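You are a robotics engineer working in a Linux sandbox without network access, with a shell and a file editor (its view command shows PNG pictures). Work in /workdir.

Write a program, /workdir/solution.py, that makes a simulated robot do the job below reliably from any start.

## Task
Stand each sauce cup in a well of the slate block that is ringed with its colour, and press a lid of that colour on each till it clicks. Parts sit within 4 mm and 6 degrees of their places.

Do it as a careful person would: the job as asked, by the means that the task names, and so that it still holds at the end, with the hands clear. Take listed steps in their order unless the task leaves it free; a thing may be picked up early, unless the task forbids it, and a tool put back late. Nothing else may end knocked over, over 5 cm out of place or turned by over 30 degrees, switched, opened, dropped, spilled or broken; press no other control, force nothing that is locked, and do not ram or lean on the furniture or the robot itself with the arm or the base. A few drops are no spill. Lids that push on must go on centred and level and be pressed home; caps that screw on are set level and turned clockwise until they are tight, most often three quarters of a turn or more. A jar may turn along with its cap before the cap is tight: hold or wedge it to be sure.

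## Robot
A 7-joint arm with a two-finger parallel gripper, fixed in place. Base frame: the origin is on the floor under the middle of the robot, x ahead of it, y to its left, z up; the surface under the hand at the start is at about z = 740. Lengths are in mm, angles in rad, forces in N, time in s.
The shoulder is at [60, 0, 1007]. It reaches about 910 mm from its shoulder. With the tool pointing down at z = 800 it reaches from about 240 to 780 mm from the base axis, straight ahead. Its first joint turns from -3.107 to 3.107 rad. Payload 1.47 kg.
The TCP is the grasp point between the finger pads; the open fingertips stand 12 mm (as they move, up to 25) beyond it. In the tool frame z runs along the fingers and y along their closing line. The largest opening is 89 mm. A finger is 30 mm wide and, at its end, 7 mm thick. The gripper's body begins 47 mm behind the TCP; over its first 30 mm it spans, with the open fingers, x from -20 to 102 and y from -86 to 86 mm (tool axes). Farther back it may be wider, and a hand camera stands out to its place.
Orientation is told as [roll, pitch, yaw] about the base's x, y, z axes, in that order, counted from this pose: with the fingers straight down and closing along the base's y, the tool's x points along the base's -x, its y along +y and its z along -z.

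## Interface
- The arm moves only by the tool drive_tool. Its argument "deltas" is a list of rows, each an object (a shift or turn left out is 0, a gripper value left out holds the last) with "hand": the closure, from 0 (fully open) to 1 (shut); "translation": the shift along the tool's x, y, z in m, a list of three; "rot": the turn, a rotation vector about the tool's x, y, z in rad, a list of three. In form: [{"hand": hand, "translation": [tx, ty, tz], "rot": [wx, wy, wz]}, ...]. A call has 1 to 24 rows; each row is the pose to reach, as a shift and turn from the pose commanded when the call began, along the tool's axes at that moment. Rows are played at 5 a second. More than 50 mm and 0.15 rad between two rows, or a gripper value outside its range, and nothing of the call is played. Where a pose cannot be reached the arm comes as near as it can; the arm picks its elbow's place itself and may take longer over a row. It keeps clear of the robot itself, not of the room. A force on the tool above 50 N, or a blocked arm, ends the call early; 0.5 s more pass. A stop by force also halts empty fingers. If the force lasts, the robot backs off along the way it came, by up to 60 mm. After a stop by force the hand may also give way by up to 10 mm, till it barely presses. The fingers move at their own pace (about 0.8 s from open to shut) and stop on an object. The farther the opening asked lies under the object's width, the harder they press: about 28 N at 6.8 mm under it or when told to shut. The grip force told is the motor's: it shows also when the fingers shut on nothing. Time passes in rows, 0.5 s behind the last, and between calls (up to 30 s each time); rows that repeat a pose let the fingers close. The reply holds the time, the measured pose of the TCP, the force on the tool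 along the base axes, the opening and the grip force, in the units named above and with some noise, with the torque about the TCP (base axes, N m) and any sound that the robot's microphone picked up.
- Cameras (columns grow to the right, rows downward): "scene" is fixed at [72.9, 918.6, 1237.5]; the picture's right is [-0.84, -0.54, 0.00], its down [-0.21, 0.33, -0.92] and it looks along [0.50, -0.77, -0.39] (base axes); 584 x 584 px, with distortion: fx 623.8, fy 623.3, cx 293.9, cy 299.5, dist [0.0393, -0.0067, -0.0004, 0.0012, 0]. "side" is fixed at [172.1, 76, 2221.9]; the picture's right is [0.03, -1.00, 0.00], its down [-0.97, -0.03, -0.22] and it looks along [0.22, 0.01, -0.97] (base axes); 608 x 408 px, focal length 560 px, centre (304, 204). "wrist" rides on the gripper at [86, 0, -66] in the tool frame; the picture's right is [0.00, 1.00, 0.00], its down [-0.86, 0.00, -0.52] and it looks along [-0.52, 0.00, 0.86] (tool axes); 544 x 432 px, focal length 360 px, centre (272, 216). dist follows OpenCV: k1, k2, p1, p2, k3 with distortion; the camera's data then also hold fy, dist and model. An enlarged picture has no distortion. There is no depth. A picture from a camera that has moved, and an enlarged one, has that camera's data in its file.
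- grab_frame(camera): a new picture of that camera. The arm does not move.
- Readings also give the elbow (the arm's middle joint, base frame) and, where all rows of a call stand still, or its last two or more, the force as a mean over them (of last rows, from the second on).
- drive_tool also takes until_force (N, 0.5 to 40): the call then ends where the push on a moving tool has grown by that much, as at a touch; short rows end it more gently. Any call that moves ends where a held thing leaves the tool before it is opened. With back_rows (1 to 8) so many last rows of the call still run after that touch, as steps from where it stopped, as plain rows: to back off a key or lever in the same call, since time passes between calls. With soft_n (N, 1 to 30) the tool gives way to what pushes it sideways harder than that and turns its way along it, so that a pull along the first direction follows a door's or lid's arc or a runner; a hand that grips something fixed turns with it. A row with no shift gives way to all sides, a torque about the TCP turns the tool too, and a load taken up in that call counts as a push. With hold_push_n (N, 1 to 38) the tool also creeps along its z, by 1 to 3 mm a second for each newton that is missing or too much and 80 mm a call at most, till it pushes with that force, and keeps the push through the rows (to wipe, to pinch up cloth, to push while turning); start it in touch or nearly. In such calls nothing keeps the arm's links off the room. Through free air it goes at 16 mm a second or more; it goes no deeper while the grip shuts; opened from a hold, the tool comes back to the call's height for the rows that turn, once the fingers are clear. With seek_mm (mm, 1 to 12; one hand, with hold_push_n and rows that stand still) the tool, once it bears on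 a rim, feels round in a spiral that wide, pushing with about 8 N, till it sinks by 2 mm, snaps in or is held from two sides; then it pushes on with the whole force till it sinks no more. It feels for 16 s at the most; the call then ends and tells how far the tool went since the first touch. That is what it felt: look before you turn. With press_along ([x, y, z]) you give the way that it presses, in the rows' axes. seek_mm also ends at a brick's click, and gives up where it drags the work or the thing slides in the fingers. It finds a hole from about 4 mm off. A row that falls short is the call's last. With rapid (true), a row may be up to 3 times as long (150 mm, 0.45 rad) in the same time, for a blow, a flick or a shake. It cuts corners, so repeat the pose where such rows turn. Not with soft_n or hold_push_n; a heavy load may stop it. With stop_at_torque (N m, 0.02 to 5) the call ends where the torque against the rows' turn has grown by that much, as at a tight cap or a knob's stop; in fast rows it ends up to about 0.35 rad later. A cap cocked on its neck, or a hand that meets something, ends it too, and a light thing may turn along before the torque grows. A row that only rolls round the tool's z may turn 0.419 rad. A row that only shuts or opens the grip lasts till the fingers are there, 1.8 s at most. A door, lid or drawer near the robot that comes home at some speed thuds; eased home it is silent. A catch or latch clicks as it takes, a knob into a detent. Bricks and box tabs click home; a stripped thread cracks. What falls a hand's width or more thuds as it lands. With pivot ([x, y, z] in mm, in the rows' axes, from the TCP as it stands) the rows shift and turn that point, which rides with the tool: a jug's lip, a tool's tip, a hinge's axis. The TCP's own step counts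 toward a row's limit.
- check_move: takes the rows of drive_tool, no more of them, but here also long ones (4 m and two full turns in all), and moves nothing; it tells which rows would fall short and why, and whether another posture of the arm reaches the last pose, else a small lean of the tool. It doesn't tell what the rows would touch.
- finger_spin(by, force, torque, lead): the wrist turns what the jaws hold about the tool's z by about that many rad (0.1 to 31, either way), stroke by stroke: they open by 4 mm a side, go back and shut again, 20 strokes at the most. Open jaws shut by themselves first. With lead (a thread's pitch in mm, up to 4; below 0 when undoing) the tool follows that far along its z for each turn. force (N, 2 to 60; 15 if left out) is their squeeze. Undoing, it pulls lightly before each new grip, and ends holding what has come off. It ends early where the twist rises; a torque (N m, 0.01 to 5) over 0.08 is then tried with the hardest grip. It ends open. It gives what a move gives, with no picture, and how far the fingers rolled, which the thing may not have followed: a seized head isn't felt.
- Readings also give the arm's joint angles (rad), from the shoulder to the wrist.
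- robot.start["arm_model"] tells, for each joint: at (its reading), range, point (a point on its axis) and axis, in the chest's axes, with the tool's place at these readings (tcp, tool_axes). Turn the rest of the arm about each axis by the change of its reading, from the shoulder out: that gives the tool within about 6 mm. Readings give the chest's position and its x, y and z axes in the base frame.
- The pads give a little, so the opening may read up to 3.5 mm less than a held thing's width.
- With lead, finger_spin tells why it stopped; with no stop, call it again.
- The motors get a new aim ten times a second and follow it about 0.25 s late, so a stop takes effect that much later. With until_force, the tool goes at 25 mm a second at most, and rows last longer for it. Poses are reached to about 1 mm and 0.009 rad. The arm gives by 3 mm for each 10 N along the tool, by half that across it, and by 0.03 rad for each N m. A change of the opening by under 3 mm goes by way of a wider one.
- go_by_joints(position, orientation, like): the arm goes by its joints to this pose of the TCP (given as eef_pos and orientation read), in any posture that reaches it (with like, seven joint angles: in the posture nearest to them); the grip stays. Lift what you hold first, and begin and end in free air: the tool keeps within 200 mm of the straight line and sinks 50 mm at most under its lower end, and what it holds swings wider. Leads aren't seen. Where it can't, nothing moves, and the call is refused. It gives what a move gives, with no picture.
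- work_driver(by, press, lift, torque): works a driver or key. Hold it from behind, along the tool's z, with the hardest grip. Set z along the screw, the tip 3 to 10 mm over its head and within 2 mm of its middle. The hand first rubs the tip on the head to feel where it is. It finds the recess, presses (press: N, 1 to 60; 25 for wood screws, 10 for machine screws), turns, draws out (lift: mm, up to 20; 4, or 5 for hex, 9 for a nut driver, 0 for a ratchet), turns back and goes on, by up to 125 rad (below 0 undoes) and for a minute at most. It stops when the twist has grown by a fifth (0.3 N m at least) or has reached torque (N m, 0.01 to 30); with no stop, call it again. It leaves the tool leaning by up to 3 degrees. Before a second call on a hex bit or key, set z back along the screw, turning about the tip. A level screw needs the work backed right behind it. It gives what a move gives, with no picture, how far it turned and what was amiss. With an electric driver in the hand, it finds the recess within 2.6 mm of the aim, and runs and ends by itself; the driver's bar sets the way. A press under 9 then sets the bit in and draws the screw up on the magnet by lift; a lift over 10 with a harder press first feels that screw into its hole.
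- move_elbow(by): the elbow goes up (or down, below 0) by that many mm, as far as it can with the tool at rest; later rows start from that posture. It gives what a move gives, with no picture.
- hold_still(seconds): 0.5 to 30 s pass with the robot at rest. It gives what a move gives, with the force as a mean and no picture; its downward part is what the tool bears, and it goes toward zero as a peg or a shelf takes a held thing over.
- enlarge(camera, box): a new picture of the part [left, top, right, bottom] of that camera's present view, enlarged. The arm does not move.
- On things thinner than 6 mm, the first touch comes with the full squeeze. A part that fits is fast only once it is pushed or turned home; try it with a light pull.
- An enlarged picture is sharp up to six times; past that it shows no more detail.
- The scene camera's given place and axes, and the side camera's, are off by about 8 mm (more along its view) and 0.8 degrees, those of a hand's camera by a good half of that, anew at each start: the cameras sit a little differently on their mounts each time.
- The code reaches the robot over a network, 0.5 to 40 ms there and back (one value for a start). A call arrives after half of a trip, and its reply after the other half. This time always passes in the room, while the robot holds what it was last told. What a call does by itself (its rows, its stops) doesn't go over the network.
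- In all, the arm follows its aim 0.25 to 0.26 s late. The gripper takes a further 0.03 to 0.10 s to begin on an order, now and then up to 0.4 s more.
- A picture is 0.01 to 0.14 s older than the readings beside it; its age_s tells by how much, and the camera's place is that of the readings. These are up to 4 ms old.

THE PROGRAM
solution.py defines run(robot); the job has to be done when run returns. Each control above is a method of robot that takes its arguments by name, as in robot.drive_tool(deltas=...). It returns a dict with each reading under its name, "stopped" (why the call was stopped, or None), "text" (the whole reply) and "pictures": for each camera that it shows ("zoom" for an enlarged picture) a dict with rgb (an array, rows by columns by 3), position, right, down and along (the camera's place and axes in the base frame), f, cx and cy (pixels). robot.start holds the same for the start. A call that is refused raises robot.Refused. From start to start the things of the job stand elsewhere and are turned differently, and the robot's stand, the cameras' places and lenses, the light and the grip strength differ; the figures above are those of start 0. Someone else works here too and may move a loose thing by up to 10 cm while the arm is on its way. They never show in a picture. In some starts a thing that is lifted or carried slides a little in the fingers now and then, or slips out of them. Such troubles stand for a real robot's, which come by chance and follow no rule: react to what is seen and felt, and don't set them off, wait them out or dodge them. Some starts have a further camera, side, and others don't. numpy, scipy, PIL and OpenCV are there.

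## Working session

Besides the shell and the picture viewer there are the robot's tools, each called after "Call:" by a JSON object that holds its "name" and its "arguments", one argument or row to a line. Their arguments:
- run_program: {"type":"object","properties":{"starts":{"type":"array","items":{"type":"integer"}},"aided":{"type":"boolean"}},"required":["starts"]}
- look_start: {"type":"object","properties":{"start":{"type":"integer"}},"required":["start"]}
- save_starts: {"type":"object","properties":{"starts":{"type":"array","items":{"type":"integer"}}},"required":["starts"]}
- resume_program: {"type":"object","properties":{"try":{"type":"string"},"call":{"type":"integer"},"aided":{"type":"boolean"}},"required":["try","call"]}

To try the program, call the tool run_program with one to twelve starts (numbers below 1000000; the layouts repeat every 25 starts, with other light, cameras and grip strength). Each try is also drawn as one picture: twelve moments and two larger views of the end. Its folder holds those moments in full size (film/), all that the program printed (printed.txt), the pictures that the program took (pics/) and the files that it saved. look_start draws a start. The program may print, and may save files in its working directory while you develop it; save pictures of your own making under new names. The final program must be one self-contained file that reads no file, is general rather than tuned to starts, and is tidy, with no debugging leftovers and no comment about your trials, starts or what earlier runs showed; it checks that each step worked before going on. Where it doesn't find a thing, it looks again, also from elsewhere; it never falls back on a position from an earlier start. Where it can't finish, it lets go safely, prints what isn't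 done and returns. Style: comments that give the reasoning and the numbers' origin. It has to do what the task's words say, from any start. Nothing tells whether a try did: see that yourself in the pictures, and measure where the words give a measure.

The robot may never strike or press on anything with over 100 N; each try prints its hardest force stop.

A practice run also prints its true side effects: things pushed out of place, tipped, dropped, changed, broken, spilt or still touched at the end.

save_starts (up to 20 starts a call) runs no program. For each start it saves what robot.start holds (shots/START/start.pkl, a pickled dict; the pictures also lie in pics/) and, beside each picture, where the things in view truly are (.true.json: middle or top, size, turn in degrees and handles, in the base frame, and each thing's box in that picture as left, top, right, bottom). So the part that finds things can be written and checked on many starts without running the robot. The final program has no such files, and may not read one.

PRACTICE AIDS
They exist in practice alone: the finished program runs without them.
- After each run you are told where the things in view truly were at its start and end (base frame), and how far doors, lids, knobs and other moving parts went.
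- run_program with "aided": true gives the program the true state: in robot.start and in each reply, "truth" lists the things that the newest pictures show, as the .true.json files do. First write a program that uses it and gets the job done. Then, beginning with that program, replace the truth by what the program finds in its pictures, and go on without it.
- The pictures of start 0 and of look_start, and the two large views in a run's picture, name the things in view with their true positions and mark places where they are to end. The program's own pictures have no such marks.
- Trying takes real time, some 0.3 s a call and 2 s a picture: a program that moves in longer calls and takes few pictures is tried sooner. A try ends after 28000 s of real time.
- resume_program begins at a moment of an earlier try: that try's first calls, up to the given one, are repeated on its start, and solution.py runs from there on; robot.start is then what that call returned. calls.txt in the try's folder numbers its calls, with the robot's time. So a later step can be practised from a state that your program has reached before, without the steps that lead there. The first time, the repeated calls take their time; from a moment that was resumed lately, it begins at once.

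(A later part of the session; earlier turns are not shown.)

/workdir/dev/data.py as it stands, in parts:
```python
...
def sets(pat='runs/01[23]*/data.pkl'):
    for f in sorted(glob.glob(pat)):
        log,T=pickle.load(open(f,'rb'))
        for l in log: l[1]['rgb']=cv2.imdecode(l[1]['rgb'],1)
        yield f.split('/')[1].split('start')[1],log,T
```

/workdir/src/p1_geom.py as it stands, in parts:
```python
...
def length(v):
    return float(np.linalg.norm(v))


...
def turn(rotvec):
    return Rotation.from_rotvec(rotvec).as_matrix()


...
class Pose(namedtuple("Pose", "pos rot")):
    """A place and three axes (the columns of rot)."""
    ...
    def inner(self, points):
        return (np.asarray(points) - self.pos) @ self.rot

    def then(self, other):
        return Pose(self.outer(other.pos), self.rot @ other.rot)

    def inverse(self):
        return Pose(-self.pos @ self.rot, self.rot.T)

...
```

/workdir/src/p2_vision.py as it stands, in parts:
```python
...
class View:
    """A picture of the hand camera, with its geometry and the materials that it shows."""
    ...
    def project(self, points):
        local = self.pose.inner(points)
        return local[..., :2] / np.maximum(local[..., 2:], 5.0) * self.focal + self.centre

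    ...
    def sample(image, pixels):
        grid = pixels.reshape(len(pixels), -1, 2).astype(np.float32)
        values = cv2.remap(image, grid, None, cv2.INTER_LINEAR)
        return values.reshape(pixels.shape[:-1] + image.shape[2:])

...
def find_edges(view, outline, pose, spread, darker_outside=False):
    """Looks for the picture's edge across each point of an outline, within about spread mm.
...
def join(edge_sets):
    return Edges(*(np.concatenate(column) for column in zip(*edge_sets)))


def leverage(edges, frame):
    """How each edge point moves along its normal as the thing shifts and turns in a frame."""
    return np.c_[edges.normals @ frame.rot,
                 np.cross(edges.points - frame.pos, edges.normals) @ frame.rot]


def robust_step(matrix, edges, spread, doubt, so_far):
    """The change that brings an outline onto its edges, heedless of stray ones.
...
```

```bash
cd /workdir && cat src/p2_vision.py
```

```text
# --------------------------------------------------------------------------- pictures

COLOURS = ("red", "yellow", "cream")

# The plan is a picture of the table from above that covers all that the arm can reach.
PLAN_ORIGIN, PLAN_STEP, PLAN_SIZE = np.array([150.0, -850.0]), 2.0, (450, 850)


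def ramp(values, zero, one):
    return np.clip((values - zero) / (one - zero), 0, 1)


def tones(rgb):
    """Log of red/green, of blue/green and of green. Shade changes only the last of them."""
    logs = np.log(cv2.GaussianBlur(rgb.astype(np.float32), (0, 0), 0.8) + 6)
    return np.dstack([logs[..., 0] - logs[..., 1], logs[..., 2] - logs[..., 1], logs[..., 1]])


def wood_tone(pictures):
    """The commonest warm tone is the table's; it serves as the grey card."""
    seen = np.vstack([tones(p["rgb"])[::4, ::4].reshape(-1, 3) for p in pictures])
    seen = seen[(seen[:, 2] > np.log(45)) & (seen[:, 0] - seen[:, 1] > 0.12)]
    counts, reds, blues = np.histogram2d(*seen[:, :2].T, bins=100, range=[[-1, 1]] * 2)
    i, j = np.unravel_index(cv2.GaussianBlur(counts, (0, 0), 2).argmax(), counts.shape)
    near = np.linalg.norm(seen[:, :2] - [reds[i], blues[j]], axis=1) < 0.08
    return np.median(seen[near], axis=0)


class View:
    """A picture of the hand camera, with its geometry and the materials that it shows."""

    def __init__(self, picture, tool, opening, mount_error, wood):
        axes = np.c_[picture["right"], picture["down"], picture["along"]]
        self.told = Pose(np.array(picture["position"]), Rotation.from_matrix(axes).as_matrix())
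        self.pose = self.told.then(mount_error)
        self.tool = tool
        self.focal = picture["f"]
        self.centre = np.array([picture["cx"], picture["cy"]]) - 0.5     # as array indices
        self.rgb = picture["rgb"]
        self.wood = wood
        # For edges, hue counts more than brightness, so that shadows mislead less. The
        # offset keeps the grain of dark pixels from looking like hue.
        red, green, blue = np.log(self.rgb.astype(np.float32) + 25).transpose(2, 0, 1)
        self.shades = np.dstack([1.6 * (red - green), 1.2 * (blue - green), 0.35 * (red + green)])
        self.open = np.ones(self.rgb.shape[:2], np.float32)
        for low, high in finger_boxes(opening)[:6]:
            self.hide(tool.outer(list(product(*zip(low, high)))), 5)

    def project(self, points):
        local = self.pose.inner(points)
        return local[..., :2] / np.maximum(local[..., 2:], 5.0) * self.focal + self.centre

    def on_level(self, point, z):
        """Where the line of sight through the point meets the height z."""
        ray = point - self.pose.pos
        return self.pose.pos + ray * (z - self.pose.pos[2]) / ray[2]

    def hide(self, points, margin):
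        """Leaves out what a convex thing covers, and a margin of pixels round it."""
        hull = cv2.convexHull(np.round(self.project(points)).astype(np.int32))
        cv2.fillConvexPoly(self.open, hull, 0)
        cv2.polylines(self.open, [hull], True, 0, 2 * margin)

    @staticmethod
    def sample(image, pixels):
        grid = pixels.reshape(len(pixels), -1, 2).astype(np.float32)
        values = cv2.remap(image, grid, None, cv2.INTER_LINEAR)
        return values.reshape(pixels.shape[:-1] + image.shape[2:])

    def share(self, material, points):
        """The share of the material at those of the points that are in sight."""
        pixels = self.project(points)
        weight = self.sample(self.open, pixels)
        return float(self.sample(self.materials[material], pixels) @ weight / (weight.sum() + 1e-6))

    @cached_property
    def materials(self):
        """For each material, how much each pixel looks like it (0 to 1).

        The bounds lie between the materials' tones, taken relative to the wood's.
        """
        red, blue, light = (tones(self.rgb) - self.wood).astype(np.float32).transpose(2, 0, 1)
        pale = ramp(blue - red, 0.10, 0.22) * ramp(red, 0.0, -0.05) * ramp(blue, 0.62, 0.48)
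        return {"red": ramp(red, 0.20, 0.34),
                "yellow": ramp(blue, -0.16, -0.34) * ramp(red, 0.34, 0.20),
                "cream": pale * ramp(light, -0.55, -0.25),
                "blue": ramp(blue, 0.48, 0.62),
                "brown": ramp(blue + red, 0.10, 0.20) * ramp(red, -0.08, -0.02) * ramp(red, 0.34, 0.24),
                "dark": ramp(light + red, -0.3, -0.8)}

    def plan(self, image, z):
        """The image as it lies on the plan at the height z."""
        corners = np.float32([[0, 0], [1, 0], [0, 1]]) * PLAN_STEP + PLAN_ORIGIN
        origin, along, across = self.pose.inner(np.c_[corners, np.full(3, z)])
        lens = np.array([[self.focal, 0, self.centre[0]], [0, self.focal, self.centre[1]], [0, 0, 1]])
        return cv2.warpPerspective(image, lens @ np.c_[along - origin, across - origin, origin],
                                   PLAN_SIZE, flags=cv2.INTER_LINEAR | cv2.WARP_INVERSE_MAP)


def mosaic(views, material, z):
    seen = sum(v.plan(v.open, z) for v in views)
    return sum(v.plan(v.materials[material] * v.open, z) for v in views) / np.maximum(seen, 0.5)


def best_match(plan, pattern, reach, yaws):
    """Finds the place and yaw at which a pattern fits the plan best.

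    pattern(x, y) lists pairs of an area and its weight; the score is the weighted sum of the
    plan's means over the areas. Gives (score, x, y, yaw).
    """
    ticks = np.arange(-round(reach / PLAN_STEP), round(reach / PLAN_STEP) + 1) * PLAN_STEP
    x, y = np.meshgrid(ticks, ticks)
    matches = []
    for yaw in yaws:
        cos, sin = np.cos(yaw), np.sin(yaw)
        kernel = sum(area * weight / area.sum()
                     for area, weight in pattern(cos * x + sin * y, cos * y - sin * x))
        scores = cv2.filter2D(plan, -1, kernel.astype(np.float32), borderType=cv2.BORDER_CONSTANT)
        _, score, _, cell = cv2.minMaxLoc(scores)
        matches.append((score, *(PLAN_ORIGIN + np.array(cell) * PLAN_STEP), yaw))
    return max(matches)


# --------------------------------------------------------------------------- fitting outlines

# An outline is a function (pose, view) -> points and tangents, in the thing's own axes, of
# the edges that the view should show.

Edges = namedtuple("Edges", "points normals offsets strengths")
Fit = namedtuple("Fit", "pose score")


def find_edges(view, outline, pose, spread, darker_outside=False):
    """Looks for the picture's edge across each point of an outline, within about spread mm.

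    Gives the points that are in sight, their normals in space, how far along them the edges
    lie, and how distinct these are (0 to 1).
    """
    local, tangents = outline(pose, view)
    points, tangents = pose.outer(local), tangents @ pose.rot.T
    normals = unit(np.cross(points - view.pose.pos, tangents))
    pixels = view.project(points)
    across = view.project(points + normals) - pixels
    along = view.project(points + tangents) - pixels
    # Half a pixel to a step, yet no more steps than a wide search needs.
    step = max(0.5 / np.median(np.linalg.norm(across, axis=1)), spread / 8)
    count = int(np.ceil(2 * spread / step)) + 3
    offsets = np.arange(-count, count + 1) * step
    lines = pixels[:, None] + across[:, None] * offsets[:, None]
    seen = view.sample(view.open, lines) > 0.99
    # Three lines side by side even out grain and the herbs in the sauce.
    shades = sum(view.sample(view.shades, lines + along[:, None] * side) for side in (-0.9, 0, 0.9)) / 3
    slopes = gaussian_filter1d(shades, 1.3, axis=1, order=1)
    contrast = np.linalg.norm(slopes, axis=2) * minimum_filter1d(seen, 7, axis=1)
    if darker_outside:
        contrast *= slopes[..., 2] < 0
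    before, here, after = contrast[:, :-2], contrast[:, 1:-1], contrast[:, 2:]
    strength = here ** 2 / (here ** 2 + 0.014 ** 2) * (here >= before) * (here >= after)
    merit = strength * here ** 0.25 * np.exp(-0.5 * (offsets[1:-1] / spread) ** 2)
    best = np.arange(len(points)), merit.argmax(axis=1)
    between = (after - before)[best] / (2 * (2 * here - before - after)[best] + 1e-9)
    found = offsets[1:-1][best[1]] + np.clip(between, -0.5, 0.5) * step
    keep = seen[:, count - 3:count + 4].all(axis=1)
    return Edges(points[keep], normals[keep], found[keep], strength[best][keep])


def join(edge_sets):
    return Edges(*(np.concatenate(column) for column in zip(*edge_sets)))


def leverage(edges, frame):
    """How each edge point moves along its normal as the thing shifts and turns in a frame."""
    return np.c_[edges.normals @ frame.rot,
                 np.cross(edges.points - frame.pos, edges.normals) @ frame.rot]


def robust_step(matrix, edges, spread, doubt, so_far):
    """The change that brings an outline onto its edges, heedless of stray ones.

    doubt tells how far each unknown may be from its first guess, and so_far how far it
    has come.
    """
    prior = np.diag(1 / np.maximum(doubt, 1e-5) ** 2)
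    noise = max(0.5, spread / 2)
    change = np.zeros(len(doubt))
    for scale in (1.5, 0.7, 0.4):
        misfit = (edges.offsets - matrix @ change) / (scale * spread)
        weighted = matrix.T * (edges.strengths / (1 + misfit ** 2) ** 2 / noise ** 2)
        change = np.linalg.solve(weighted @ matrix + prior, weighted @ edges.offsets - prior @ so_far)
    return change


def support(edges, tolerance):
    """The share of an outline that has a distinct edge on it."""
    return float(np.sum(edges.strengths * np.exp(-0.5 * (edges.offsets / tolerance) ** 2))
                 / (len(edges.offsets) + 5))


def fit(views, outline, pose, doubt, spreads, frame=None, **options):
    """Moves a thing from the given pose till its outline lies on the edges of all views.

    doubt holds three shifts and three turns, along the axes of frame and about its origin
    (by default the base axes and the thing's origin); a zero keeps that one as it is.
    """
    frame = frame or Pose(pose.pos, np.eye(3))
    in_frame = frame.inverse().then(pose)
    so_far = np.zeros(6)
    for spread in spreads:
        edges = join(find_edges(v, outline, pose, spread, **options) for v in views)
        change = robust_step(leverage(edges, frame), edges, spread, doubt, so_far)
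        so_far += change
        frame = frame.then(Pose(change[:3], turn(change[3:])))
        pose = frame.then(in_frame)
    edges = join(find_edges(v, outline, pose, spreads[-1], **options) for v in views)
    return Fit(pose, support(edges, 0.6 * spreads[-1]))


def circle_edge(radius, height, count):
    points = circle(radius, height, count)
    return points, np.cross(UP, points) / radius


def line_edges(corners, count):
    shares = (np.arange(count)[:, None] + 0.5) / count
    sides = list(zip(np.array(corners[:-1], float), np.array(corners[1:], float)))
    return (np.vstack([a + (b - a) * shares for a, b in sides]),
            np.vstack([np.tile(unit(b - a), (count, 1)) for a, b in sides]))


# --------------------------------------------------------------------------- block, boards, leaflet

ON_TABLE = np.array([20, 20, 0, 0, 0, 0.2])     # the doubt of a thing that can only slide
WELLS = np.array([(i * WELL_PITCH, j * WELL_PITCH, 0) for i in (-1, 0, 1) for j in (-0.5, 0.5)])


def ring_outline(_pose, _view):
    """The rings' outer edges, which neither cups nor lids cover from above."""
    points, tangents = circle_edge(RING_RADII[1], RING_HEIGHT, 40)
    return np.vstack([points + well for well in WELLS]), np.tile(tangents, (len(WELLS), 1))


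def fit_block(views, pose, spreads=(4, 2, 1, 0.7)):
    return fit(views, ring_outline, pose, ON_TABLE, spreads, darker_outside=True)


def find_block(views, table):
    """The block is the dark rectangle with six light rings. Gives its rough pose, or None."""
    def pattern(x, y):
        radius = np.min([np.hypot(x - wx, y - wy) for wx, wy, _ in WELLS], axis=0)
        edge = np.maximum(np.abs(x) - BLOCK_SIZE[0] / 2, np.abs(y) - BLOCK_SIZE[1] / 2)
        return [((edge < 0) & (radius > RING_RADII[1] + 2), 1.0),
                ((radius > RING_RADII[0]) & (radius < RING_RADII[1]), -0.7),
                ((edge > 4) & (edge < 16), -0.3)]

    score, x, y, yaw = best_match(mosaic(views, "dark", table + RING_HEIGHT), pattern, 176,
                                  np.radians(np.arange(0, 180, 3)))
    return level_pose(x, y, table, yaw) if score > 0.3 else None


def calibrate(views, block):
    """Finds how the camera sits on its mount, and with that the block's true pose.

    The rings are level and must come out in one place, however the hand is turned and
    tilted. Gives the mount's error and the block's fit.
    """
    error = Pose(np.zeros(3), np.eye(3))
    doubt = np.array([10, 10, 15, 0.02, 0.02, 0.02, 30, 30, 30, 0, 0, 0.2])
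    so_far = np.zeros(12)
    for spread in (7, 7, 5, 3, 2, 1, 1, 0.7, 0.7):
        for view in views:
            view.pose = view.told.then(error)
        sets = [find_edges(v, ring_outline, block, spread, darker_outside=True) for v in views]
        matrix = np.vstack([np.c_[-leverage(e, v.pose), leverage(e, block)] for e, v in zip(sets, views)])
        change = robust_step(matrix, join(sets), spread, doubt, so_far)
        so_far += change
        error = error.then(Pose(change[:3], turn(change[3:6])))
        block = block.then(Pose(change[6:9], turn(change[9:])))
    for view in views:
        view.pose = view.told.then(error)
    return error, fit_block(views, block, (0.7,))


def ring_colours(views, block):
    ring = circle(RING_RADII[1] - 2.5, RING_HEIGHT, 24)
    return [max(COLOURS, key=lambda c: sum(v.share(c, block.outer(ring + well)) for v in views))
            for well in WELLS]


def find_boards(views, table):
    """The poses of the two boards; a finger must not come down on their edges."""
    half_x, half_y, height = BOARD_SIZE[0] / 2, BOARD_SIZE[1] / 2, BOARD_SIZE[2]

    def pattern(x, y):
        edge = np.maximum(np.abs(x) - half_x, np.abs(y) - half_y)
        return [(edge < 0, 0.5), ((edge > -16) & (edge < 0), 0.5), ((edge > 0) & (edge < 16), -1.0)]

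    def outline(_pose, _view):
        return line_edges([(i * half_x, j * half_y, height - 1)
                           for i, j in ((1, 1), (-1, 1), (-1, -1), (1, -1), (1, 1))], 20)

    boards = []
    for material in ("blue", "brown"):
        score, x, y, yaw = best_match(mosaic(views, material, table + height), pattern, 184,
                                      np.radians(np.arange(0, 180, 4)))
        if score > 0.3:
            boards.append(fit(views, outline, level_pose(x, y, table, yaw), ON_TABLE, (5, 3, 2)).pose)
    return boards


def find_leaflet(views, table):
    """The pose of the middle of the sheet's lower edge, x pointing to its back; or None."""
    half, rise = LEAFLET_SIZE[1] / 2, LEAFLET_SIZE[2]

    def pattern(x, y):
        # The ends tell the sheet's lower edge from the foot of the wall, which runs on.
        within, beside = np.abs(y) < half, np.abs(np.abs(y) - half - 30) < 25
        return [(within & (x > 0) & (x < 16), 1.0), (within & (x < 0) & (x > -12), -0.8),
                (beside & (x > 0) & (x < 16), -0.6)]

    def outline(_pose, _view):
        return line_edges([(LEAFLET_SLOPE / 2, half, rise / 2), (0, half, 1), (0, -half, 1),
                           (LEAFLET_SLOPE / 2, -half, rise / 2)], 30)

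    score, x, y, yaw = best_match(mosaic(views, "cream", table), pattern, 270,
                                  np.radians(np.arange(-60, 61, 2)))
    if score < 0.35:
        return None
    return fit(views, outline, level_pose(x, y, table, yaw), ON_TABLE, (8, 5, 3, 2)).pose
```

```bash
cd /workdir && sed -n '/^class Arm/,$p' dev/collect.py | sed -n '105,250p'; cat dev/data.py dev/lib.py dev/t_cal.py dev/mont.py dev/summ.py
```

```text
        return "fall short" not in reply["text"]

import pickle
def run(robot):
    arm=Arm(robot); log=[]; T={}
    F=open('log.txt','w')
    w=robot.start['pictures']['wrist']
    mount=Pose(np.array([86.6,0,-66.85]),np.array([[0,1,0],[-.8558,0,-.5173],[-.5173,0,.8558]]).T)
    def shot(tag,box=None):
        d=robot.grab_frame(camera='wrist') if box is None else robot.enlarge(camera='wrist',box=box)
        p=dict(list(d['pictures'].values())[0]); p['rgb']=cv2.imencode('.png',p['rgb'])[1]
        for t in d['truth']: T[(t['name'],tuple(t['centre']))]=t
        log.append((tag,p,tuple(arm.pose),arm.opening))
    rd=arm._read
    def _read(r): rd(r); arm.j=r['joint angles']; arm.e=r['elbow']
    arm._read=_read
    def go(*g):
        ok=arm.move(*g); print(g[-1].pos.round(),(arm.pose.pos-g[-1].pos).round(1),np.round(arm.lean_and_twist(g[-1])[1],2),arm.j,arm.e,arm.stopped,file=F,flush=True)
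    bs=np.radians([42,21,0,-21,-42])
    if arm.pose.pos[1]<0: bs=bs[::-1]
    for b in bs:
        out=np.array([np.cos(b),np.sin(b),0])
        go(arm.compose(np.array([60,0,1130])+490*out,np.cross(out,UP)*np.radians(42),0)); shot('survey')
    B=np.array([t for t in T.values() if 'block' in t['name']][0]['centre'])+[0,0,14]
    lf=[t for t in T.values() if 'leaflet' in t['name']]
    lp=level_pose(*lf[0]['centre'][:2],740,np.radians(lf[0]['yaw']+90)) if lf else level_pose(860,50,740)
    hw=210 if lf else 340
    lp=lp.then(level_pose(-96,0,0)); sheet=Box(lp.then(Pose(np.zeros(3),turn([0,np.arctan2(134,265),0]))),(0,-hw,0),(25,hw,297))
    obs=[sheet,slab(level_pose(600,0,740),(3000,3000,50))]
    HP=hand_points(89)
    def vantage(target,dist,prev,tw=None):
        c=[]
        for pol,az,roll,dd in product((.15,.35,.55,.8),np.arange(12)*np.pi/6,np.arange(12)*np.pi/6,(0,60)):
            al=-np.array([np.sin(pol)*np.cos(az),np.sin(pol)*np.sin(az),np.cos(pol)])
            if any(angle_between(al,q)<.5 for q in prev): continue
            cam=Pose(target-al*(dist+dd),turn(swing(-UP,al))@turn(UP*roll)@TOOL_DOWN); g=cam.then(mount.inverse())
            le,t=arm.lean_and_twist(g)
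            if abs(t)>2.1 or arm.slack(g)<8 or length(le)>1.3: continue
            c.append((length(le)+dd/60+(pol>.6)+(length(turn_between(arm.pose.rot,g.rot)) if tw is None else 3*abs(t-tw)),g,al))
        c.sort(key=lambda x:x[0])
        for _,g,al in c:
            if clearance(g.outer(HP),obs)>20 and clearance(target-al*np.linspace(20,dist,12)[:,None],[sheet])>25:
                for pull in (0,80,160,240,320):
                    gs=[g] if not pull else [arm.pose.shifted([-min(pull,max(arm.pose.pos[0]-450,0)),0,0]),g.shifted([-min(pull,max(g.pos[0]-450,0)),0,0]),g]
                    P=arm.path(gs,20)
                    if all(clearance(p.outer(HP),obs)>12 and arm.slack(p)>3 for p in P): go(*gs); return al
    prev=[]
    for tw,dist in((-1.8,300),(-.6,250),(.6,330),(1.8,270)):
        prev=[vantage(B,dist,prev,tw)]; shot('cal')
    parts=sorted([t for t in T.values() if t['name'].endswith(('sauce cup','cup lid'))],key=lambda t:t['centre'][1])
    for t in parts:
        prev=[]
        for k in range(2):
            al=vantage(np.array(t['centre']),200,prev)
            if al is None: print('no view',t,file=F); break
            prev.append(al); shot((t['name'],tuple(t['centre'])),None if k==0 else [136,108,408,324])
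    pickle.dump((log,list(T.values())),open('data.pkl','wb'))
import pickle,glob,cv2,numpy as np
def sets(pat='runs/01[23]*/data.pkl'):
    for f in sorted(glob.glob(pat)):
        log,T=pickle.load(open(f,'rb'))
        for l in log: l[1]['rgb']=cv2.imdecode(l[1]['rgb'],1)
        yield f.split('/')[1].split('start')[1],log,T
import glob,sys,time
sys.path.insert(0,'/workdir/dev')
from data import *
for f in sorted(glob.glob('/workdir/src/p[1-9]*.py')): exec(compile(open(f).read(),f,'exec'))
np.set_printoptions(suppress=True,precision=2,linewidth=200)
I3=Pose(np.zeros(3),np.eye(3))
from lib import *
C={}
for n,log,T in sets():
    t0=time.time()
    wood=wood_tone([l[1] for l in log if l[0]=='survey'])
    mk=lambda l,e: View(l[1],Pose(*l[2]),l[3],e,wood)
    S=[mk(l,I3) for l in log if l[0]=='survey']; K=[mk(l,I3) for l in log if l[0]=='cal']
    b=find_block(S,740)
    e,f=calibrate(K+S,b); b=f.pose
    e2,f2=calibrate(K,b)
    tb=[t for t in T if 'block' in t['name']][0]; lf=[t for t in T if 'leaflet' in t['name']][0]
    L=find_leaflet(S,b.pos[2]); B=find_boards(S,b.pos[2])
    yaw=lambda p: np.degrees(np.arctan2(p.rot[1,0],p.rot[0,0]))
    print(n,wood[:2],'err',e.pos,'blk',b.pos-tb['centre']+[0,0,14],round(f2.pose.pos[2]-740,2),round(f.score,2),''.join(c[0] for c in ring_colours(K,b)),'leaf',None if L is None else ((L.outer([96.5,0,133])-lf['centre'])[:2],round(yaw(L)-lf['yaw']-90,1).item()),'boards',[round(min(length((p.pos-t['centre'])[:2]) for t in T if 'board' in t['name']),1) for p in B],round(time.time()-t0,1))
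    C[n]=(wood,tuple(e),tuple(b),tuple(L))
pickle.dump(C,open('dev/cal.pkl','wb'))
import sys
from PIL import Image, ImageDraw
import os
n=int(sys.argv[1]); w=int(sys.argv[2]); fs=sys.argv[3:]
ims=[Image.open(f).convert('RGB') for f in fs]
ims=[m.resize((w,int(m.height*w/m.width)),Image.LANCZOS) for m in ims]
h=max(m.height for m in ims)
W=Image.new('RGB',(w*n,h*((len(ims)+n-1)//n)))
for i,m in enumerate(ims):
    ImageDraw.Draw(m).text((2,2),os.path.basename(fs[i]),fill=(0,255,255))
    W.paste(m,(i%n*w,i//n*h))
W.save('/workdir/dev/m.png')
import json,pickle,glob,numpy as np
for s in range(25):
    d=pickle.load(open(f'shots/{s}/start.pkl','rb'))
    th={}
    for f in glob.glob(f'shots/{s}/pics/*.true.json'):
        for t in json.load(open(f))['things']:
            th[(t['name'],tuple(t['centre']))]=t
    print('==',s,d['eef_pos'],d['orientation'],d['chest position'],list(d['pictures']), d['pictures']['scene']['position'], d['pictures']['wrist']['f'])
    print('   '+'; '.join(f"{k[0].replace(' sauce','').replace(' cup lid','L').replace(' cup','')} {int(k[1][0])},{int(k[1][1])},{int(k[1][2])}"+(f" T{t['tilt']}" if t['tilt'] else '')+(f" y{t['yaw']} {t['size']}" if 'b' in k[0] else '') for k,t in sorted(th.items())), set(tuple(t['size']) for k,t in th.items() if 'b' not in k[0]))
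```

```bash
cd /workdir && time python3 dev/t_cal.py 2>&1 | tail -20; ls runs/013_start120; ls runs/013_start120/pics | head -8; head -c 1200 runs/013_start120/calls.txt
```

```text
1 [ 0.29 -0.37] err [0.56 7.23 7.86] blk [-0.08  0.1   0.6 ] 0.2 0.6 crrccy leaf (array([1.94, 0.75]), 0.2) boards [0.3, 0.7] 4.4
12 [ 0.02 -0.21] err [-0.84  1.06  2.5 ] blk [-0.64 -0.38  0.69] 0.63 0.67 yccrrc leaf (array([1.49, 0.01]), 0.1) boards [0.7, 1.4] 3.9
102 [ 0.19 -0.35] err [ 0.16 -1.77  5.3 ] blk [-0.29  0.6   0.05] 0.07 0.76 crrccy leaf (array([1.36, 0.77]), 0.0) boards [0.8, 0.4] 4.4
103 [ 0.26 -0.35] err [ 2.38 -3.14 -4.7 ] blk [0.22 0.77 1.6 ] 0.69 0.58 crrccy leaf (array([1.23, 1.26]), 0.0) boards [1.2, 0.8] 4.0
106 [ 0.16 -0.3 ] err [-0.25 -0.58 10.57] blk [-0.23  0.19  1.25] 13.02 0.64 crrccy leaf (array([ 1.74, -0.16]), 0.2) boards [1.2, 1.0] 4.0
107 [ 0.23 -0.35] err [ 1.09  4.32 -3.76] blk [-0.2   0.29  0.31] -0.81 0.77 yccrrc leaf (array([ 1.63, -0.6 ]), -0.1) boards [1.0, 0.4] 4.0
108 [ 0.18 -0.29] err [ 2.98  3.27 -7.31] blk [-0.98  0.13  1.26] 0.77 0.52 crrccy leaf (array([0.45, 0.36]), 0.4) boards [2.3, 2.5] 3.6
110 [ 0.23 -0.38] err [0.6  1.39 2.35] blk [-0.09 -0.32  0.47] 0.11 0.62 yccrrc leaf (array([ 2.01, -0.55]), 0.4) boards [0.2, 0.7] 3.5
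112 [ 0.23 -0.39] err [-3.25  2.58 -0.98] blk [-0.54 -0.25 -0.14] -0.4 0.63 yccrrc leaf (array([ 1.49, -0.06]), 0.0) boards [0.4, 0.8] 3.7
116 [ 0.19 -0.31] err [2.13 0.71 1.29] blk [-0.03  0.59  1.42] 1.55 0.65 crrccy leaf (array([3.05, 0.01]), -0.9) boards [1.6, 1.1] 4.2
117 [ 0.27 -0.37] err [-0.19  1.49 -0.57] blk [-0.39  0.08  0.61] -0.08 0.66 crrccy leaf (array([1.71, 0.01]), -0.1) boards [0.8, 1.0] 4.2
120 [ 0.25 -0.4 ] err [-2.98 -0.06  4.4 ] blk [-0.28 -0.99  2.13] 0.35 0.61 crrccy leaf (array([ 0.48, -0.15]), 0.3) boards [1.2, 1.6] 4.1
121 [ 0.2  -0.35] err [1.04 0.42 1.53] blk [ 0.01 -0.26  0.4 ] -0.37 0.69 crrccy leaf (array([2.04, 0.55]), -0.1) boards [0.1, 0.8] 4.0
122 [ 0.17 -0.35] err [ 0.46 -2.27 -2.14] blk [-0.45  0.54  0.66] 0.53 0.51 crrccy leaf (array([1.23, 0.69]), 0.4) boards [0.6, 0.7] 4.2
calls.txt
data.pkl
film
film.png
log.txt
pics
printed.txt
solution.py
000_scene.json
000_scene.png
000_side.json
000_side.png
000_wrist.json
000_wrist.png
002_wrist.json
002_wrist.png
1 4.9 s drive_tool
2 4.9 s grab_frame
3 6.4 s drive_tool
4 6.5 s grab_frame
5 8.0 s drive_tool
6 8.1 s grab_frame
7 9.8 s drive_tool
8 9.8 s grab_frame
9 11.3 s drive_tool
10 11.4 s grab_frame
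11 16.9 s drive_tool
12 16.9 s grab_frame
13 19.3 s drive_tool
14 19.4 s grab_frame
15 22.6 s drive_tool
16 22.6 s grab_frame
17 25.1 s drive_tool
18 25.1 s grab_frame
19 28.2 s drive_tool
20 28.2 s grab_frame
21 30.7 s drive_tool
22 30.8 s enlarge
23 32.4 s drive_tool
24 32.5 s grab_frame
25 34.3 s drive_tool
26 34.4 s enlarge
27 37.4 s drive_tool
28 37.5 s grab_frame
29 40.2 s drive_tool
30 40.3 s enlarge
31 42.4 s drive_tool
32 42.4 s grab_frame
33 44.4 s drive_tool
34 44.4 s enlarge
35 46.7 s drive_tool
36 46.8 s grab_frame
37 48.6 s drive_tool
38 48.6 s enlarge
39 52.1 s drive_tool
40 52.1 s grab_frame
41 54.0 s drive_tool
42 54.1 s enlarge
43 56.9 s drive_tool
44 57.0 s grab_frame
45 58.9 s drive_tool
46 58.9 s enlarge
47 60.2 s drive_tool
48 60.3 s grab_frame
49 62.1 s drive_tool
50 62.2 s enlarge
51 64.1 s drive_tool
52 64.1 s grab_frame
53 66.7 s drive_tool
54 66.8 s enlarge
55 68.9 s drive_tool
56 68.9 s grab_frame
57 71.0 s drive_tool
58 71.0 s enlarge
59 73.1 s drive_tool
60 73.1 
real	0m58.736s
user	0m58.994s
sys	0m0.563s
```

```bash
cd /workdir && cat runs/013_start120/pics/012_wrist.json; echo; cat > dev/t_cal2.py <<'E'
from lib import *
C=pickle.load(open('dev/cal.pkl','rb'))
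for n,log,T in sets('runs/013*1[02][028]/data.pkl'):
    wood,e,b,L=C[n]; e=Pose(*e); b=Pose(*b)
    print(n)
    for l in log[:9]:
        v=View(l[1],Pose(*l[2]),l[3],e,wood)
        ed=find_edges(v,ring_outline,b,1.5,darker_outside=True)
        m=Pose(*l[2]).inverse().then(v.told)
        if len(ed.offsets)<60: print('  ',l[0],m.pos); continue
        A=leverage(ed,b)[:,[0,1,5]]; A=np.c_[A,np.ones(len(A))]
        s=robust_step(A,ed,1.5,np.array([9,9,.1,9]),np.zeros(4))
        r=ed.offsets-A@s
        print('  ',l[0],m.pos,l[1].get('age_s'),len(r),'shift',s,'mad',np.median(abs(r)).round(2), 'dist',length(v.pose.pos-b.pos).__round__())
E
python3 dev/t_cal2.py
```

```text
102
   survey [ 87.05  -0.02 -66.73]
   survey [ 86.89  -0.12 -66.55] 0.016 144 shift [-0.44  0.28 -0.    0.32] mad 0.2 dist 553
   survey [ 87.08   0.   -66.71] 0.032 240 shift [-0.05 -0.02 -0.    0.29] mad 0.25 dist 498
   survey [ 86.84  -0.05 -66.23] 0.014 205 shift [ 0.56  0.56 -0.    0.23] mad 0.2 dist 514
   survey [ 87.1    0.13 -66.69] 0.029 67 shift [ 0.31  0.23 -0.    0.24] mad 0.1 dist 592
   cal [ 86.72  -0.1  -66.54] 0.034 240 shift [-0.04 -0.02  0.    0.15] mad 0.13 dist 319
   cal [ 86.72   0.11 -66.91] 0.031 240 shift [-0.04 -0.03  0.    0.16] mad 0.14 dist 269
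   cal [ 86.62  -0.1  -66.71] 0.025 240 shift [-0.02  0.05  0.    0.17] mad 0.14 dist 348
   cal [ 86.44   0.38 -67.03] 0.042 240 shift [ 0.04 -0.06  0.    0.12] mad 0.14 dist 291
108
   survey [ 86.55   0.2  -66.91] 0.044 106 shift [0.68 0.69 0.   0.71] mad 0.15 dist 611
   survey [ 86.91  -0.09 -66.75] 0.02 220 shift [0.68 0.8  0.   0.67] mad 0.16 dist 530
   survey [ 86.83   0.07 -66.83] 0.028 240 shift [0.29 0.61 0.   0.72] mad 0.12 dist 517
   survey [ 86.79   0.04 -66.78] 0.02 153 shift [-0.82  0.67 -0.    0.73] mad 0.1 dist 574
   survey [ 86.88   0.3  -66.62]
   cal [ 86.98   0.17 -66.8 ] 0.047 240 shift [0.03 0.26 0.   0.3 ] mad 0.24 dist 330
   cal [ 86.33   0.24 -66.93] 0.028 240 shift [-0.19 -0.42 -0.    0.34] mad 0.14 dist 282
   cal [ 86.38   0.13 -66.7 ] 0.039 240 shift [-0.14 -0.27 -0.    0.5 ] mad 0.13 dist 360
   cal [ 86.4   -0.35 -66.94] 0.03 240 shift [0.11 0.02 0.   0.29] mad 0.21 dist 300
120
   survey [ 86.75  -0.31 -66.49]
   survey [ 87.1   -0.26 -66.91] 0.029 151 shift [-0.62  0.26 -0.    0.58] mad 0.22 dist 511
   survey [ 86.72  -0.16 -66.74] 0.042 181 shift [-0.61  0.38 -0.    0.66] mad 0.18 dist 507
   survey [ 86.9    0.17 -66.6 ]
   survey [ 87.44   0.   -66.74]
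   cal [ 86.62   0.03 -66.82] 0.018 240 shift [-0.29 -0.08  0.    0.29] mad 0.2 dist 314
   cal [ 86.41  -0.22 -66.97] 0.032 240 shift [ 0.14  0.04 -0.    0.19] mad 0.23 dist 267
   cal [ 86.86   0.04 -66.97] 0.046 240 shift [ 0.36  0.31 -0.    0.43] mad 0.16 dist 349
   cal [ 86.53   0.33 -67.1 ] 0.036 236 shift [-0.08 -0.18 -0.    0.34] mad 0.16 dist 289
122
   survey [ 86.87  -0.   -66.71] 0.033 81 shift [-1.18  0.21  0.    0.75] mad 0.07 dist 595
   survey [ 86.88  -0.2  -67.1 ] 0.054 205 shift [-0.41  0.98  0.    0.73] mad 0.18 dist 517
   survey [ 86.39   0.04 -66.61] 0.042 234 shift [0.7  0.23 0.   0.72] mad 0.21 dist 504
   survey [ 86.88  -0.27 -66.51] 0.04 138 shift [ 1.45 -0.01 -0.    0.76] mad 0.12 dist 564
   survey [ 86.76  -0.05 -66.86]
   cal [ 86.52  -0.   -66.96] 0.048 240 shift [-0.45  0.12 -0.    0.44] mad 0.13 dist 326
   cal [ 86.15  -0.08 -66.95] 0.046 240 shift [-0.08 -0.1  -0.    0.27] mad 0.22 dist 277
   cal [ 86.53  -0.25 -66.46] 0.04 240 shift [-0.06 -0.31  0.    0.41] mad 0.27 dist 354
   cal [ 86.85   0.3  -67.07] 0.034 240 shift [-0.12  0.16 -0.    0.33] mad 0.22 dist 299cat: runs/013_start120/pics/012_wrist.json: No such file or directory
```

```bash
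cd /workdir && ls runs/013_start120/pics | sed -n 9,30p | tr '\n' ' '; cat runs/013_start120/pics/002_wrist.json; echo; cat > dev/t_cal3.py <<'E'
from lib import *
C=pickle.load(open('dev/cal.pkl','rb'))
def cal(views, block, error, df, dk):
    doubt = np.array([10, 10, 15, 0.02, 0.02, 0.02, 30, 30, 30, 0, 0, 0.2, 1/360, df])
    so_far = np.zeros(14); f0=views[0].f0
    for spread in (3, 2, 1.5, 1, 1):
        for view in views:
            view.pose = view.told.then(error); view.focal=f0*(1+so_far[13])
        sets = [find_edges(v, ring_outline, block, spread, darker_outside=True) for v in views]
        M=[]
        for e,v in zip(sets,views):
            loc=v.pose.inner(e.points); nl=e.normals@v.pose.rot
            M.append(np.c_[-leverage(e, v.pose), leverage(e, block), loc[:,2], (loc[:,:2]*nl[:,:2]).sum(1)])
        M=np.vstack(M); E=join(sets); E=E._replace(offsets=E.offsets-M[:,12]*so_far[12])
        change = robust_step(M, E, spread, doubt, so_far)
        so_far += change
        error = error.then(Pose(change[:3], turn(change[3:6])))
        block = block.then(Pose(change[6:9], turn(change[9:12])))
    return error, block, so_far[12]*360, so_far[13], np.median(abs(E.offsets-M@change))
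for n,log,T in sets():
    wood,e,b,L=C[n]; e=Pose(*e); b=Pose(*b)
    tb=[t for t in T if 'block' in t['name']][0]
    V=[View(l[1],Pose(*l[2]),l[3],e,wood) for l in log[:9]]
    for v in V: v.f0=v.focal
    s=n
    for df in (0,0.02):
        e2,b2,bias,f,mad=cal(V,b,e,df,0)
        s+=f' | {e2.pos} {b2.pos-tb["centre"]+[0,0,14]} bias {bias:.2f} f {f*100:.2f}% mad {mad:.2f}'
    print(s)
E
python3 dev/t_cal3.py
```

```text
005_wrist.json 005_wrist.png 007_wrist.json 007_wrist.png 009_wrist.json 009_wrist.png 011_wrist.json 011_wrist.png 014_wrist.json 014_wrist.png 016_wrist.json 016_wrist.png 019_wrist.json 019_wrist.png 021_wrist.json 021_wrist.png 024_wrist.json 024_wrist.png 026_zoom.json 026_zoom.png 028_wrist.json 028_wrist.png {"position": [439.7, -341.1, 1237.4], "right": [-0.6692, -0.7431, -0.0006], "down": [-0.7294, 0.657, -0.1905], "along": [0.1418, -0.127, -0.9817], "f": 359.9, "cx": 272.0, "cy": 216.0, "age_s": 0.015}
1 | [0.43 7.3  7.39] [-0.06  0.1   0.16] bias 0.47 f 0.00% mad 0.14 | [0.42 7.27 6.32] [-0.07  0.08  0.13] bias 0.48 f 0.33% mad 0.14
12 | [-0.92  1.31  1.97] [-0.62 -0.36  0.3 ] bias 0.41 f 0.00% mad 0.10 | [-0.91  1.33  1.73] [-0.62 -0.36  0.29] bias 0.41 f 0.07% mad 0.10
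102 | [ 0.17 -1.68  4.91] [-0.3   0.6  -0.07] bias 0.25 f -0.00% mad 0.18 | [ 0.13 -1.38  6.07] [-0.3   0.61  0.09] bias 0.24 f -0.40% mad 0.17
103 | [ 2.15 -3.45 -5.06] [0.23 0.64 0.5 ] bias 0.55 f 0.00% mad 0.12 | [ 2.08 -3.53 -5.46] [0.23 0.64 0.45] bias 0.55 f 0.14% mad 0.12
106 | [-0.25 -1.8  11.06] [-0.18  0.16 -0.23] bias 0.47 f -0.00% mad 0.11 | [-0.25 -1.75 11.28] [-0.17  0.16 -0.2 ] bias 0.47 f -0.07% mad 0.11
107 | [ 1.03  3.99 -3.78] [-0.17  0.33 -0.23] bias 0.26 f 0.00% mad 0.19 | [ 1.03  3.83 -4.66] [-0.17  0.31 -0.16] bias 0.26 f 0.29% mad 0.18
108 | [ 2.69  3.55 -7.94] [-0.88  0.06  0.26] bias 0.63 f -0.00% mad 0.15 | [ 2.75  3.59 -7.09] [-0.86  0.06  0.33] bias 0.62 f -0.25% mad 0.15
110 | [0.36 1.41 1.97] [-0.09 -0.29  0.16] bias 0.33 f -0.00% mad 0.29 | [0.28 1.55 2.89] [-0.08 -0.26  0.1 ] bias 0.33 f -0.32% mad 0.29
112 | [-3.29  2.7  -1.67] [-0.56 -0.16 -0.52] bias 0.42 f -0.00% mad 0.15 | [-3.29  2.71 -0.89] [-0.55 -0.17 -0.48] bias 0.41 f -0.21% mad 0.14
116 | [2.31 0.69 0.81] [-0.04  0.58  1.13] bias 0.32 f -0.00% mad 0.20 | [2.38 0.85 1.35] [-0.04  0.59  1.22] bias 0.32 f -0.20% mad 0.19
117 | [-0.27  1.46 -1.2 ] [-0.37  0.06  0.19] bias 0.43 f -0.00% mad 0.14 | [-0.28  1.5  -0.99] [-0.36  0.06  0.21] bias 0.42 f -0.07% mad 0.14
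120 | [-3.08 -0.9   5.26] [-0.23 -0.8  -0.05] bias 0.56 f 0.00% mad 0.14 | [-3.08 -1.11  4.25] [-0.24 -0.81 -0.01] bias 0.56 f 0.36% mad 0.14
121 | [0.59 0.26 1.25] [ 0.07 -0.2  -0.13] bias 0.41 f 0.00% mad 0.16 | [0.61 0.13 0.65] [ 0.07 -0.22 -0.11] bias 0.40 f 0.22% mad 0.16
122 | [-0.02 -2.42 -3.03] [-0.45  0.48 -0.38] bias 0.69 f -0.00% mad 0.16 | [ 0.05 -2.23 -1.4 ] [-0.44  0.48 -0.33] bias 0.68 f -0.48% mad 0.15
```

```bash
cd /workdir && python3 - <<'E'
import re
s=open('src/p2_vision.py').read()
old=s[s.index("        # For edges, hue counts more"):s.index("        self.open = np.ones")]
s=s.replace(old,"")
s=s.replace('self.rgb = picture["rgb"]','self.rgb = picture["rgb"].astype(np.float32)')
old=s[s.index("    shades = sum(view.sample(view.shades"):s.index("    contrast = np.linalg.norm(slopes")]
s=s.replace(old,'''    rgb = sum(view.sample(view.rgb, lines + along[:, None] * side) for side in (-0.9, 0, 0.9)) / 3
    # Slopes count relative to the line's level; the offset keeps dark grain from looking large.
    slopes = gaussian_filter1d(rgb, 1.3, axis=1, order=1) / (rgb.mean(axis=1, keepdims=True) + 25) @ EDGE_MIX
''')
s=s.replace('''Fit = namedtuple("Fit", "pose score")
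''','''Fit = namedtuple("Fit", "pose score")

# Red less green, blue less green and brightness. Hue counts most, so shadows mislead less.
EDGE_MIX = np.float32([[1.6, -1.6, 0], [0, -1.2, 1.2], [0.35, 0.35, 0]]).T
''')
open('src/p2_vision.py','w').write(s)
E
python3 dev/t_cal3.py | cut -d'|' -f1,2
```

```text
1 | [0.38 7.2  7.49] [-0.04  0.11  0.07] bias 0.17 f 0.00% mad 0.11 
12 | [-0.93  1.3   2.02] [-0.62 -0.35  0.27] bias 0.15 f 0.00% mad 0.08 
102 | [ 0.24 -1.66  4.88] [-0.31  0.61 -0.02] bias 0.07 f -0.00% mad 0.11 
103 | [ 2.16 -3.42 -5.  ] [0.23 0.65 0.5 ] bias 0.21 f 0.00% mad 0.11 
106 | [-0.2  -1.99 11.23] [-0.19  0.18 -0.38] bias 0.18 f -0.00% mad 0.10 
107 | [ 0.96  3.85 -3.65] [-0.18  0.34 -0.34] bias 0.09 f 0.00% mad 0.11 
108 | [ 2.73  3.41 -7.83] [-0.88  0.06  0.14] bias 0.28 f -0.00% mad 0.14 
110 | [0.41 1.26 2.04] [-0.1  -0.26 -0.02] bias 0.09 f -0.00% mad 0.26 
112 | [-3.24  2.71 -1.65] [-0.55 -0.16 -0.53] bias 0.13 f -0.00% mad 0.09 
116 | [2.46 0.54 0.95] [-0.06  0.59  1.  ] bias 0.11 f -0.00% mad 0.17 
117 | [-0.29  1.42 -1.16] [-0.38  0.06  0.16] bias 0.16 f -0.00% mad 0.11 
120 | [-3.04 -0.96  5.29] [-0.23 -0.81 -0.05] bias 0.21 f 0.00% mad 0.11 
121 | [0.64 0.29 1.26] [ 0.06 -0.22 -0.08] bias 0.15 f 0.00% mad 0.10 
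122 | [-0.08 -2.57 -2.89] [-0.45  0.51 -0.49] bias 0.33 f -0.00% mad 0.16 
```

```bash
cd /workdir && python3 - <<'E'
s=open('src/p2_vision.py').read()
old=s[s.index("    # Slopes count relative to the line's level"):s.index("    contrast = np.linalg.norm(slopes")]
s=s.replace(old,'''    # A blurred edge is symmetric in light, which is about the square of the pixel values.
    # Slopes count relative to the line's level; the offset keeps dark grain from looking large.
    light = (rgb + 25) ** 2
    slopes = gaussian_filter1d(light, 1.3, axis=1, order=1) / (2 * light.mean(axis=1, keepdims=True)) @ EDGE_MIX
''')
open('src/p2_vision.py','w').write(s)
E
python3 dev/t_cal3.py | cut -d'|' -f1,2; python3 dev/t_cal.py
```

```text
1 | [0.39 7.19 7.48] [-0.02  0.12  0.02] bias -0.15 f 0.00% mad 0.14 
12 | [-0.98  1.3   2.06] [-0.61 -0.35  0.21] bias -0.12 f 0.00% mad 0.11 
102 | [ 0.26 -1.69  4.98] [-0.29  0.59 -0.08] bias -0.19 f -0.00% mad 0.17 
103 | [ 2.13 -3.29 -5.01] [0.22 0.66 0.59] bias -0.13 f 0.00% mad 0.18 
106 | [-0.17 -1.97 11.29] [-0.18  0.18 -0.41] bias -0.12 f -0.00% mad 0.15 
107 | [ 0.85  3.94 -3.69] [-0.18  0.32 -0.29] bias -0.19 f 0.00% mad 0.15 
108 | [ 2.8   3.36 -7.79] [-0.87  0.05  0.09] bias -0.06 f -0.00% mad 0.16 
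110 | [0.45 1.36 2.08] [-0.12 -0.23 -0.04] bias -0.22 f -0.00% mad 0.29 
112 | [-3.21  2.73 -1.68] [-0.54 -0.13 -0.54] bias -0.14 f -0.00% mad 0.17 
116 | [2.45 0.53 1.02] [-0.03  0.59  1.05] bias -0.18 f -0.00% mad 0.21 
117 | [-0.33  1.44 -1.09] [-0.35  0.05  0.1 ] bias -0.13 f -0.00% mad 0.15 
120 | [-3.04 -1.02  5.31] [-0.2  -0.81 -0.07] bias -0.14 f 0.00% mad 0.19 
121 | [0.72 0.22 1.37] [ 0.06 -0.19 -0.19] bias -0.16 f 0.00% mad 0.12 
122 | [-0.06 -2.57 -2.89] [-0.45  0.47 -0.47] bias -0.04 f -0.00% mad 0.18 
1 [ 0.29 -0.37] err [0.35 7.25 7.23] blk [-0.    0.11  0.06] -0.06 0.79 crrccy leaf (array([3.07, 0.32]), 0.1) boards [1.0, 0.1] 4.6
12 [ 0.02 -0.21] err [-0.94  1.31  1.89] blk [-0.61 -0.34  0.24] 0.22 0.85 yccrrc leaf (array([2.55, 0.2 ]), 0.0) boards [0.2, 0.7] 4.2
102 [ 0.19 -0.35] err [ 0.26 -1.65  4.75] blk [-0.26  0.58 -0.1 ] -0.05 0.78 crrccy leaf (array([1.97, 0.68]), -0.0) boards [0.6, 0.2] 4.1
103 [ 0.26 -0.35] err [ 2.19 -3.26 -5.32] blk [0.22 0.65 0.6 ] 0.41 0.8 crrccy leaf (array([2.85, 0.91]), -0.1) boards [1.0, 0.8] 3.9
106 [ 0.16 -0.3 ] err [-0.19 -1.94 11.09] blk [-0.17  0.17 -0.4 ] 18.05 0.84 crrccy leaf (array([ 3.03, -0.11]), 0.2) boards [0.2, 0.2] 3.5
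107 [ 0.23 -0.35] err [ 0.84  3.93 -3.86] blk [-0.17  0.37 -0.55] -0.91 0.8 yccrrc leaf (array([ 2.57, -0.67]), -0.1) boards [0.5, 0.3] 3.7
108 [ 0.18 -0.29] err [ 2.81  3.42 -7.91] blk [-0.86  0.05  0.1 ] 0.16 0.82 crrccy leaf (array([2.59, 0.04]), 0.4) boards [0.8, 1.2] 3.9
110 [ 0.23 -0.38] err [0.39 1.57 1.66] blk [-0.05 -0.28  0.04] -0.27 0.65 yccrrc leaf (array([ 2.99, -0.65]), 0.4) boards [0.7, 0.4] 3.9
112 [ 0.23 -0.39] err [-3.27  2.83 -1.83] blk [-0.54 -0.12 -0.52] -0.7 0.76 yccrrc leaf (array([2.38, 0.32]), 0.0) boards [0.4, 0.5] 3.8
116 [ 0.19 -0.31] err [2.51 0.43 0.89] blk [-0.04  0.58  0.9 ] 1.6 0.7 crrccy leaf (array([ 3.53, -0.51]), -1.0) boards [1.9, 2.0] 3.7
117 [ 0.27 -0.37] err [-0.39  1.46 -1.31] blk [-0.33  0.05  0.1 ] -0.08 0.82 crrccy leaf (array([2.74, 0.05]), -0.1) boards [0.2, 0.5] 3.6
120 [ 0.25 -0.4 ] err [-3.   -0.99  5.18] blk [-0.22 -0.81 -0.19] 0.04 0.78 crrccy leaf (array([2.74, 0.08]), 0.3) boards [0.4, 0.3] 3.8
121 [ 0.2  -0.35] err [0.72 0.29 1.16] blk [ 0.08 -0.16 -0.31] -0.53 0.85 crrccy leaf (array([3.12, 0.47]), -0.1) boards [0.3, 0.1] 3.8
122 [ 0.17 -0.35] err [-0.06 -2.57 -2.94] blk [-0.45  0.48 -0.49] 0.62 0.8 crrccy leaf (array([2.73, 0.  ]), 0.5) boards [0.7, 1.0] 3.8
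```

```bash
cd /workdir && python3 - <<'E'
s=open('src/p2_vision.py').read()
old=s[s.index("    # A blurred edge is symmetric"):s.index("    contrast = np.linalg.norm(slopes")]
s=s.replace(old,'''    # Slopes count relative to the line's level; the offset keeps dark grain from looking large.
    slopes = gaussian_filter1d(rgb, 1.3, axis=1, order=1) / (rgb.mean(axis=1, keepdims=True) + 25) @ EDGE_MIX
''')
open('src/p2_vision.py','w').write(s)
E
python3 dev/t_cal.py | cut -c1-100; cat > dev/t_show.py <<'E'
from lib import *
C=pickle.load(open('dev/cal.pkl','rb'))
tiles=[]
for n,log,T in sets():
    if n not in ('1','120'): continue
    wood,e,b,L=C[n]; e=Pose(*e)
    for l in log[9:]:
        v=View(l[1],Pose(*l[2]),l[3],e,wood)
        if v.focal<500: continue
        c=np.array(l[0][1]); px=v.project(c); r=42*v.focal/v.pose.inner(c)[2]
        M=np.array([[r/110,0,px[0]-r],[0,r/110,px[1]-r]])
        tiles.append(cv2.warpAffine(l[1]['rgb'],M,(220,220),flags=cv2.INTER_CUBIC|cv2.WARP_INVERSE_MAP))
    print([t for t in T if t['tilt']][:2])
tiles+= [tiles[0]*0]*(-len(tiles)%6)
cv2.imwrite('dev/m.png',np.vstack([np.hstack(tiles[i:i+6]) for i in range(0,len(tiles),6)])[...,::-1])
E
python3 dev/t_show.py
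```

```text
1 [ 0.29 -0.37] err [0.44 7.17 7.61] blk [-0.08  0.11  0.14] -0.03 0.84 crrccy leaf (array([2.54, 0.
12 [ 0.02 -0.21] err [-0.92  1.27  2.27] blk [-0.63 -0.35  0.25] 0.29 0.89 yccrrc leaf (array([2.18,
102 [ 0.19 -0.35] err [ 0.26 -1.69  5.  ] blk [-0.31  0.6   0.04] 0.09 0.88 crrccy leaf (array([1.57
103 [ 0.26 -0.35] err [ 2.22 -3.56 -4.6 ] blk [0.23 0.65 0.56] 0.45 0.82 crrccy leaf (array([2.22, 0
106 [ 0.16 -0.3 ] err [-0.2  -1.94 11.42] blk [-0.2   0.18 -0.24] 18.71 0.87 crrccy leaf (array([ 2.
107 [ 0.23 -0.35] err [ 0.92  3.89 -3.56] blk [-0.18  0.34 -0.26] -0.98 0.89 yccrrc leaf (array([ 1.
108 [ 0.18 -0.29] err [ 2.82  3.03 -7.19] blk [-0.89  0.02  0.12] 0.2 0.75 crrccy leaf (array([1.76,
110 [ 0.23 -0.38] err [0.76 1.43 2.09] blk [ 0.02 -0.32  0.25] 0.02 0.72 yccrrc leaf (array([ 2.48, 
112 [ 0.23 -0.39] err [-3.23  2.65 -1.43] blk [-0.55 -0.16 -0.53] -0.64 0.87 yccrrc leaf (array([1.9
116 [ 0.19 -0.31] err [2.47 0.3  1.26] blk [-0.08  0.6   0.89] 1.46 0.74 crrccy leaf (array([ 3.2 , 
117 [ 0.27 -0.37] err [-0.25  1.39 -0.9 ] blk [-0.38  0.06  0.2 ] -0.07 0.86 crrccy leaf (array([2.2
120 [ 0.25 -0.4 ] err [-3.04 -1.06  5.29] blk [-0.26 -0.86  0.28] -0.18 0.84 crrccy leaf (array([ 1.
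121 [ 0.2  -0.35] err [0.69 0.17 1.46] blk [ 0.06 -0.22 -0.06] -0.54 0.89 crrccy leaf (array([2.49, 
122 [ 0.17 -0.35] err [ 0.09 -2.6  -2.31] blk [-0.47  0.47 -0.24] 0.67 0.71 crrccy leaf (array([1.95
[{'name': 'tartar sauce cup', 'centre': [614.0, 355.0, 761.0], 'size': [49.0, 49.0, 36.0], 'yaw': -35.0, 'tilt': 81, 'foot_top_z': [729.0, 792.0]}, {'name': 'red cup lid', 'centre': [643.0, -415.0, 752.0], 'size': [56.0, 56.0, 10.0], 'yaw': -157.0, 'tilt': 15, 'foot_top_z': [738.0, 766.0]}]
[{'name': 'red cup lid', 'centre': [536.0, -430.0, 749.0], 'size': [56.0, 56.0, 10.0], 'yaw': 121.0, 'tilt': 10, 'foot_top_z': [738.0, 761.0]}]
```

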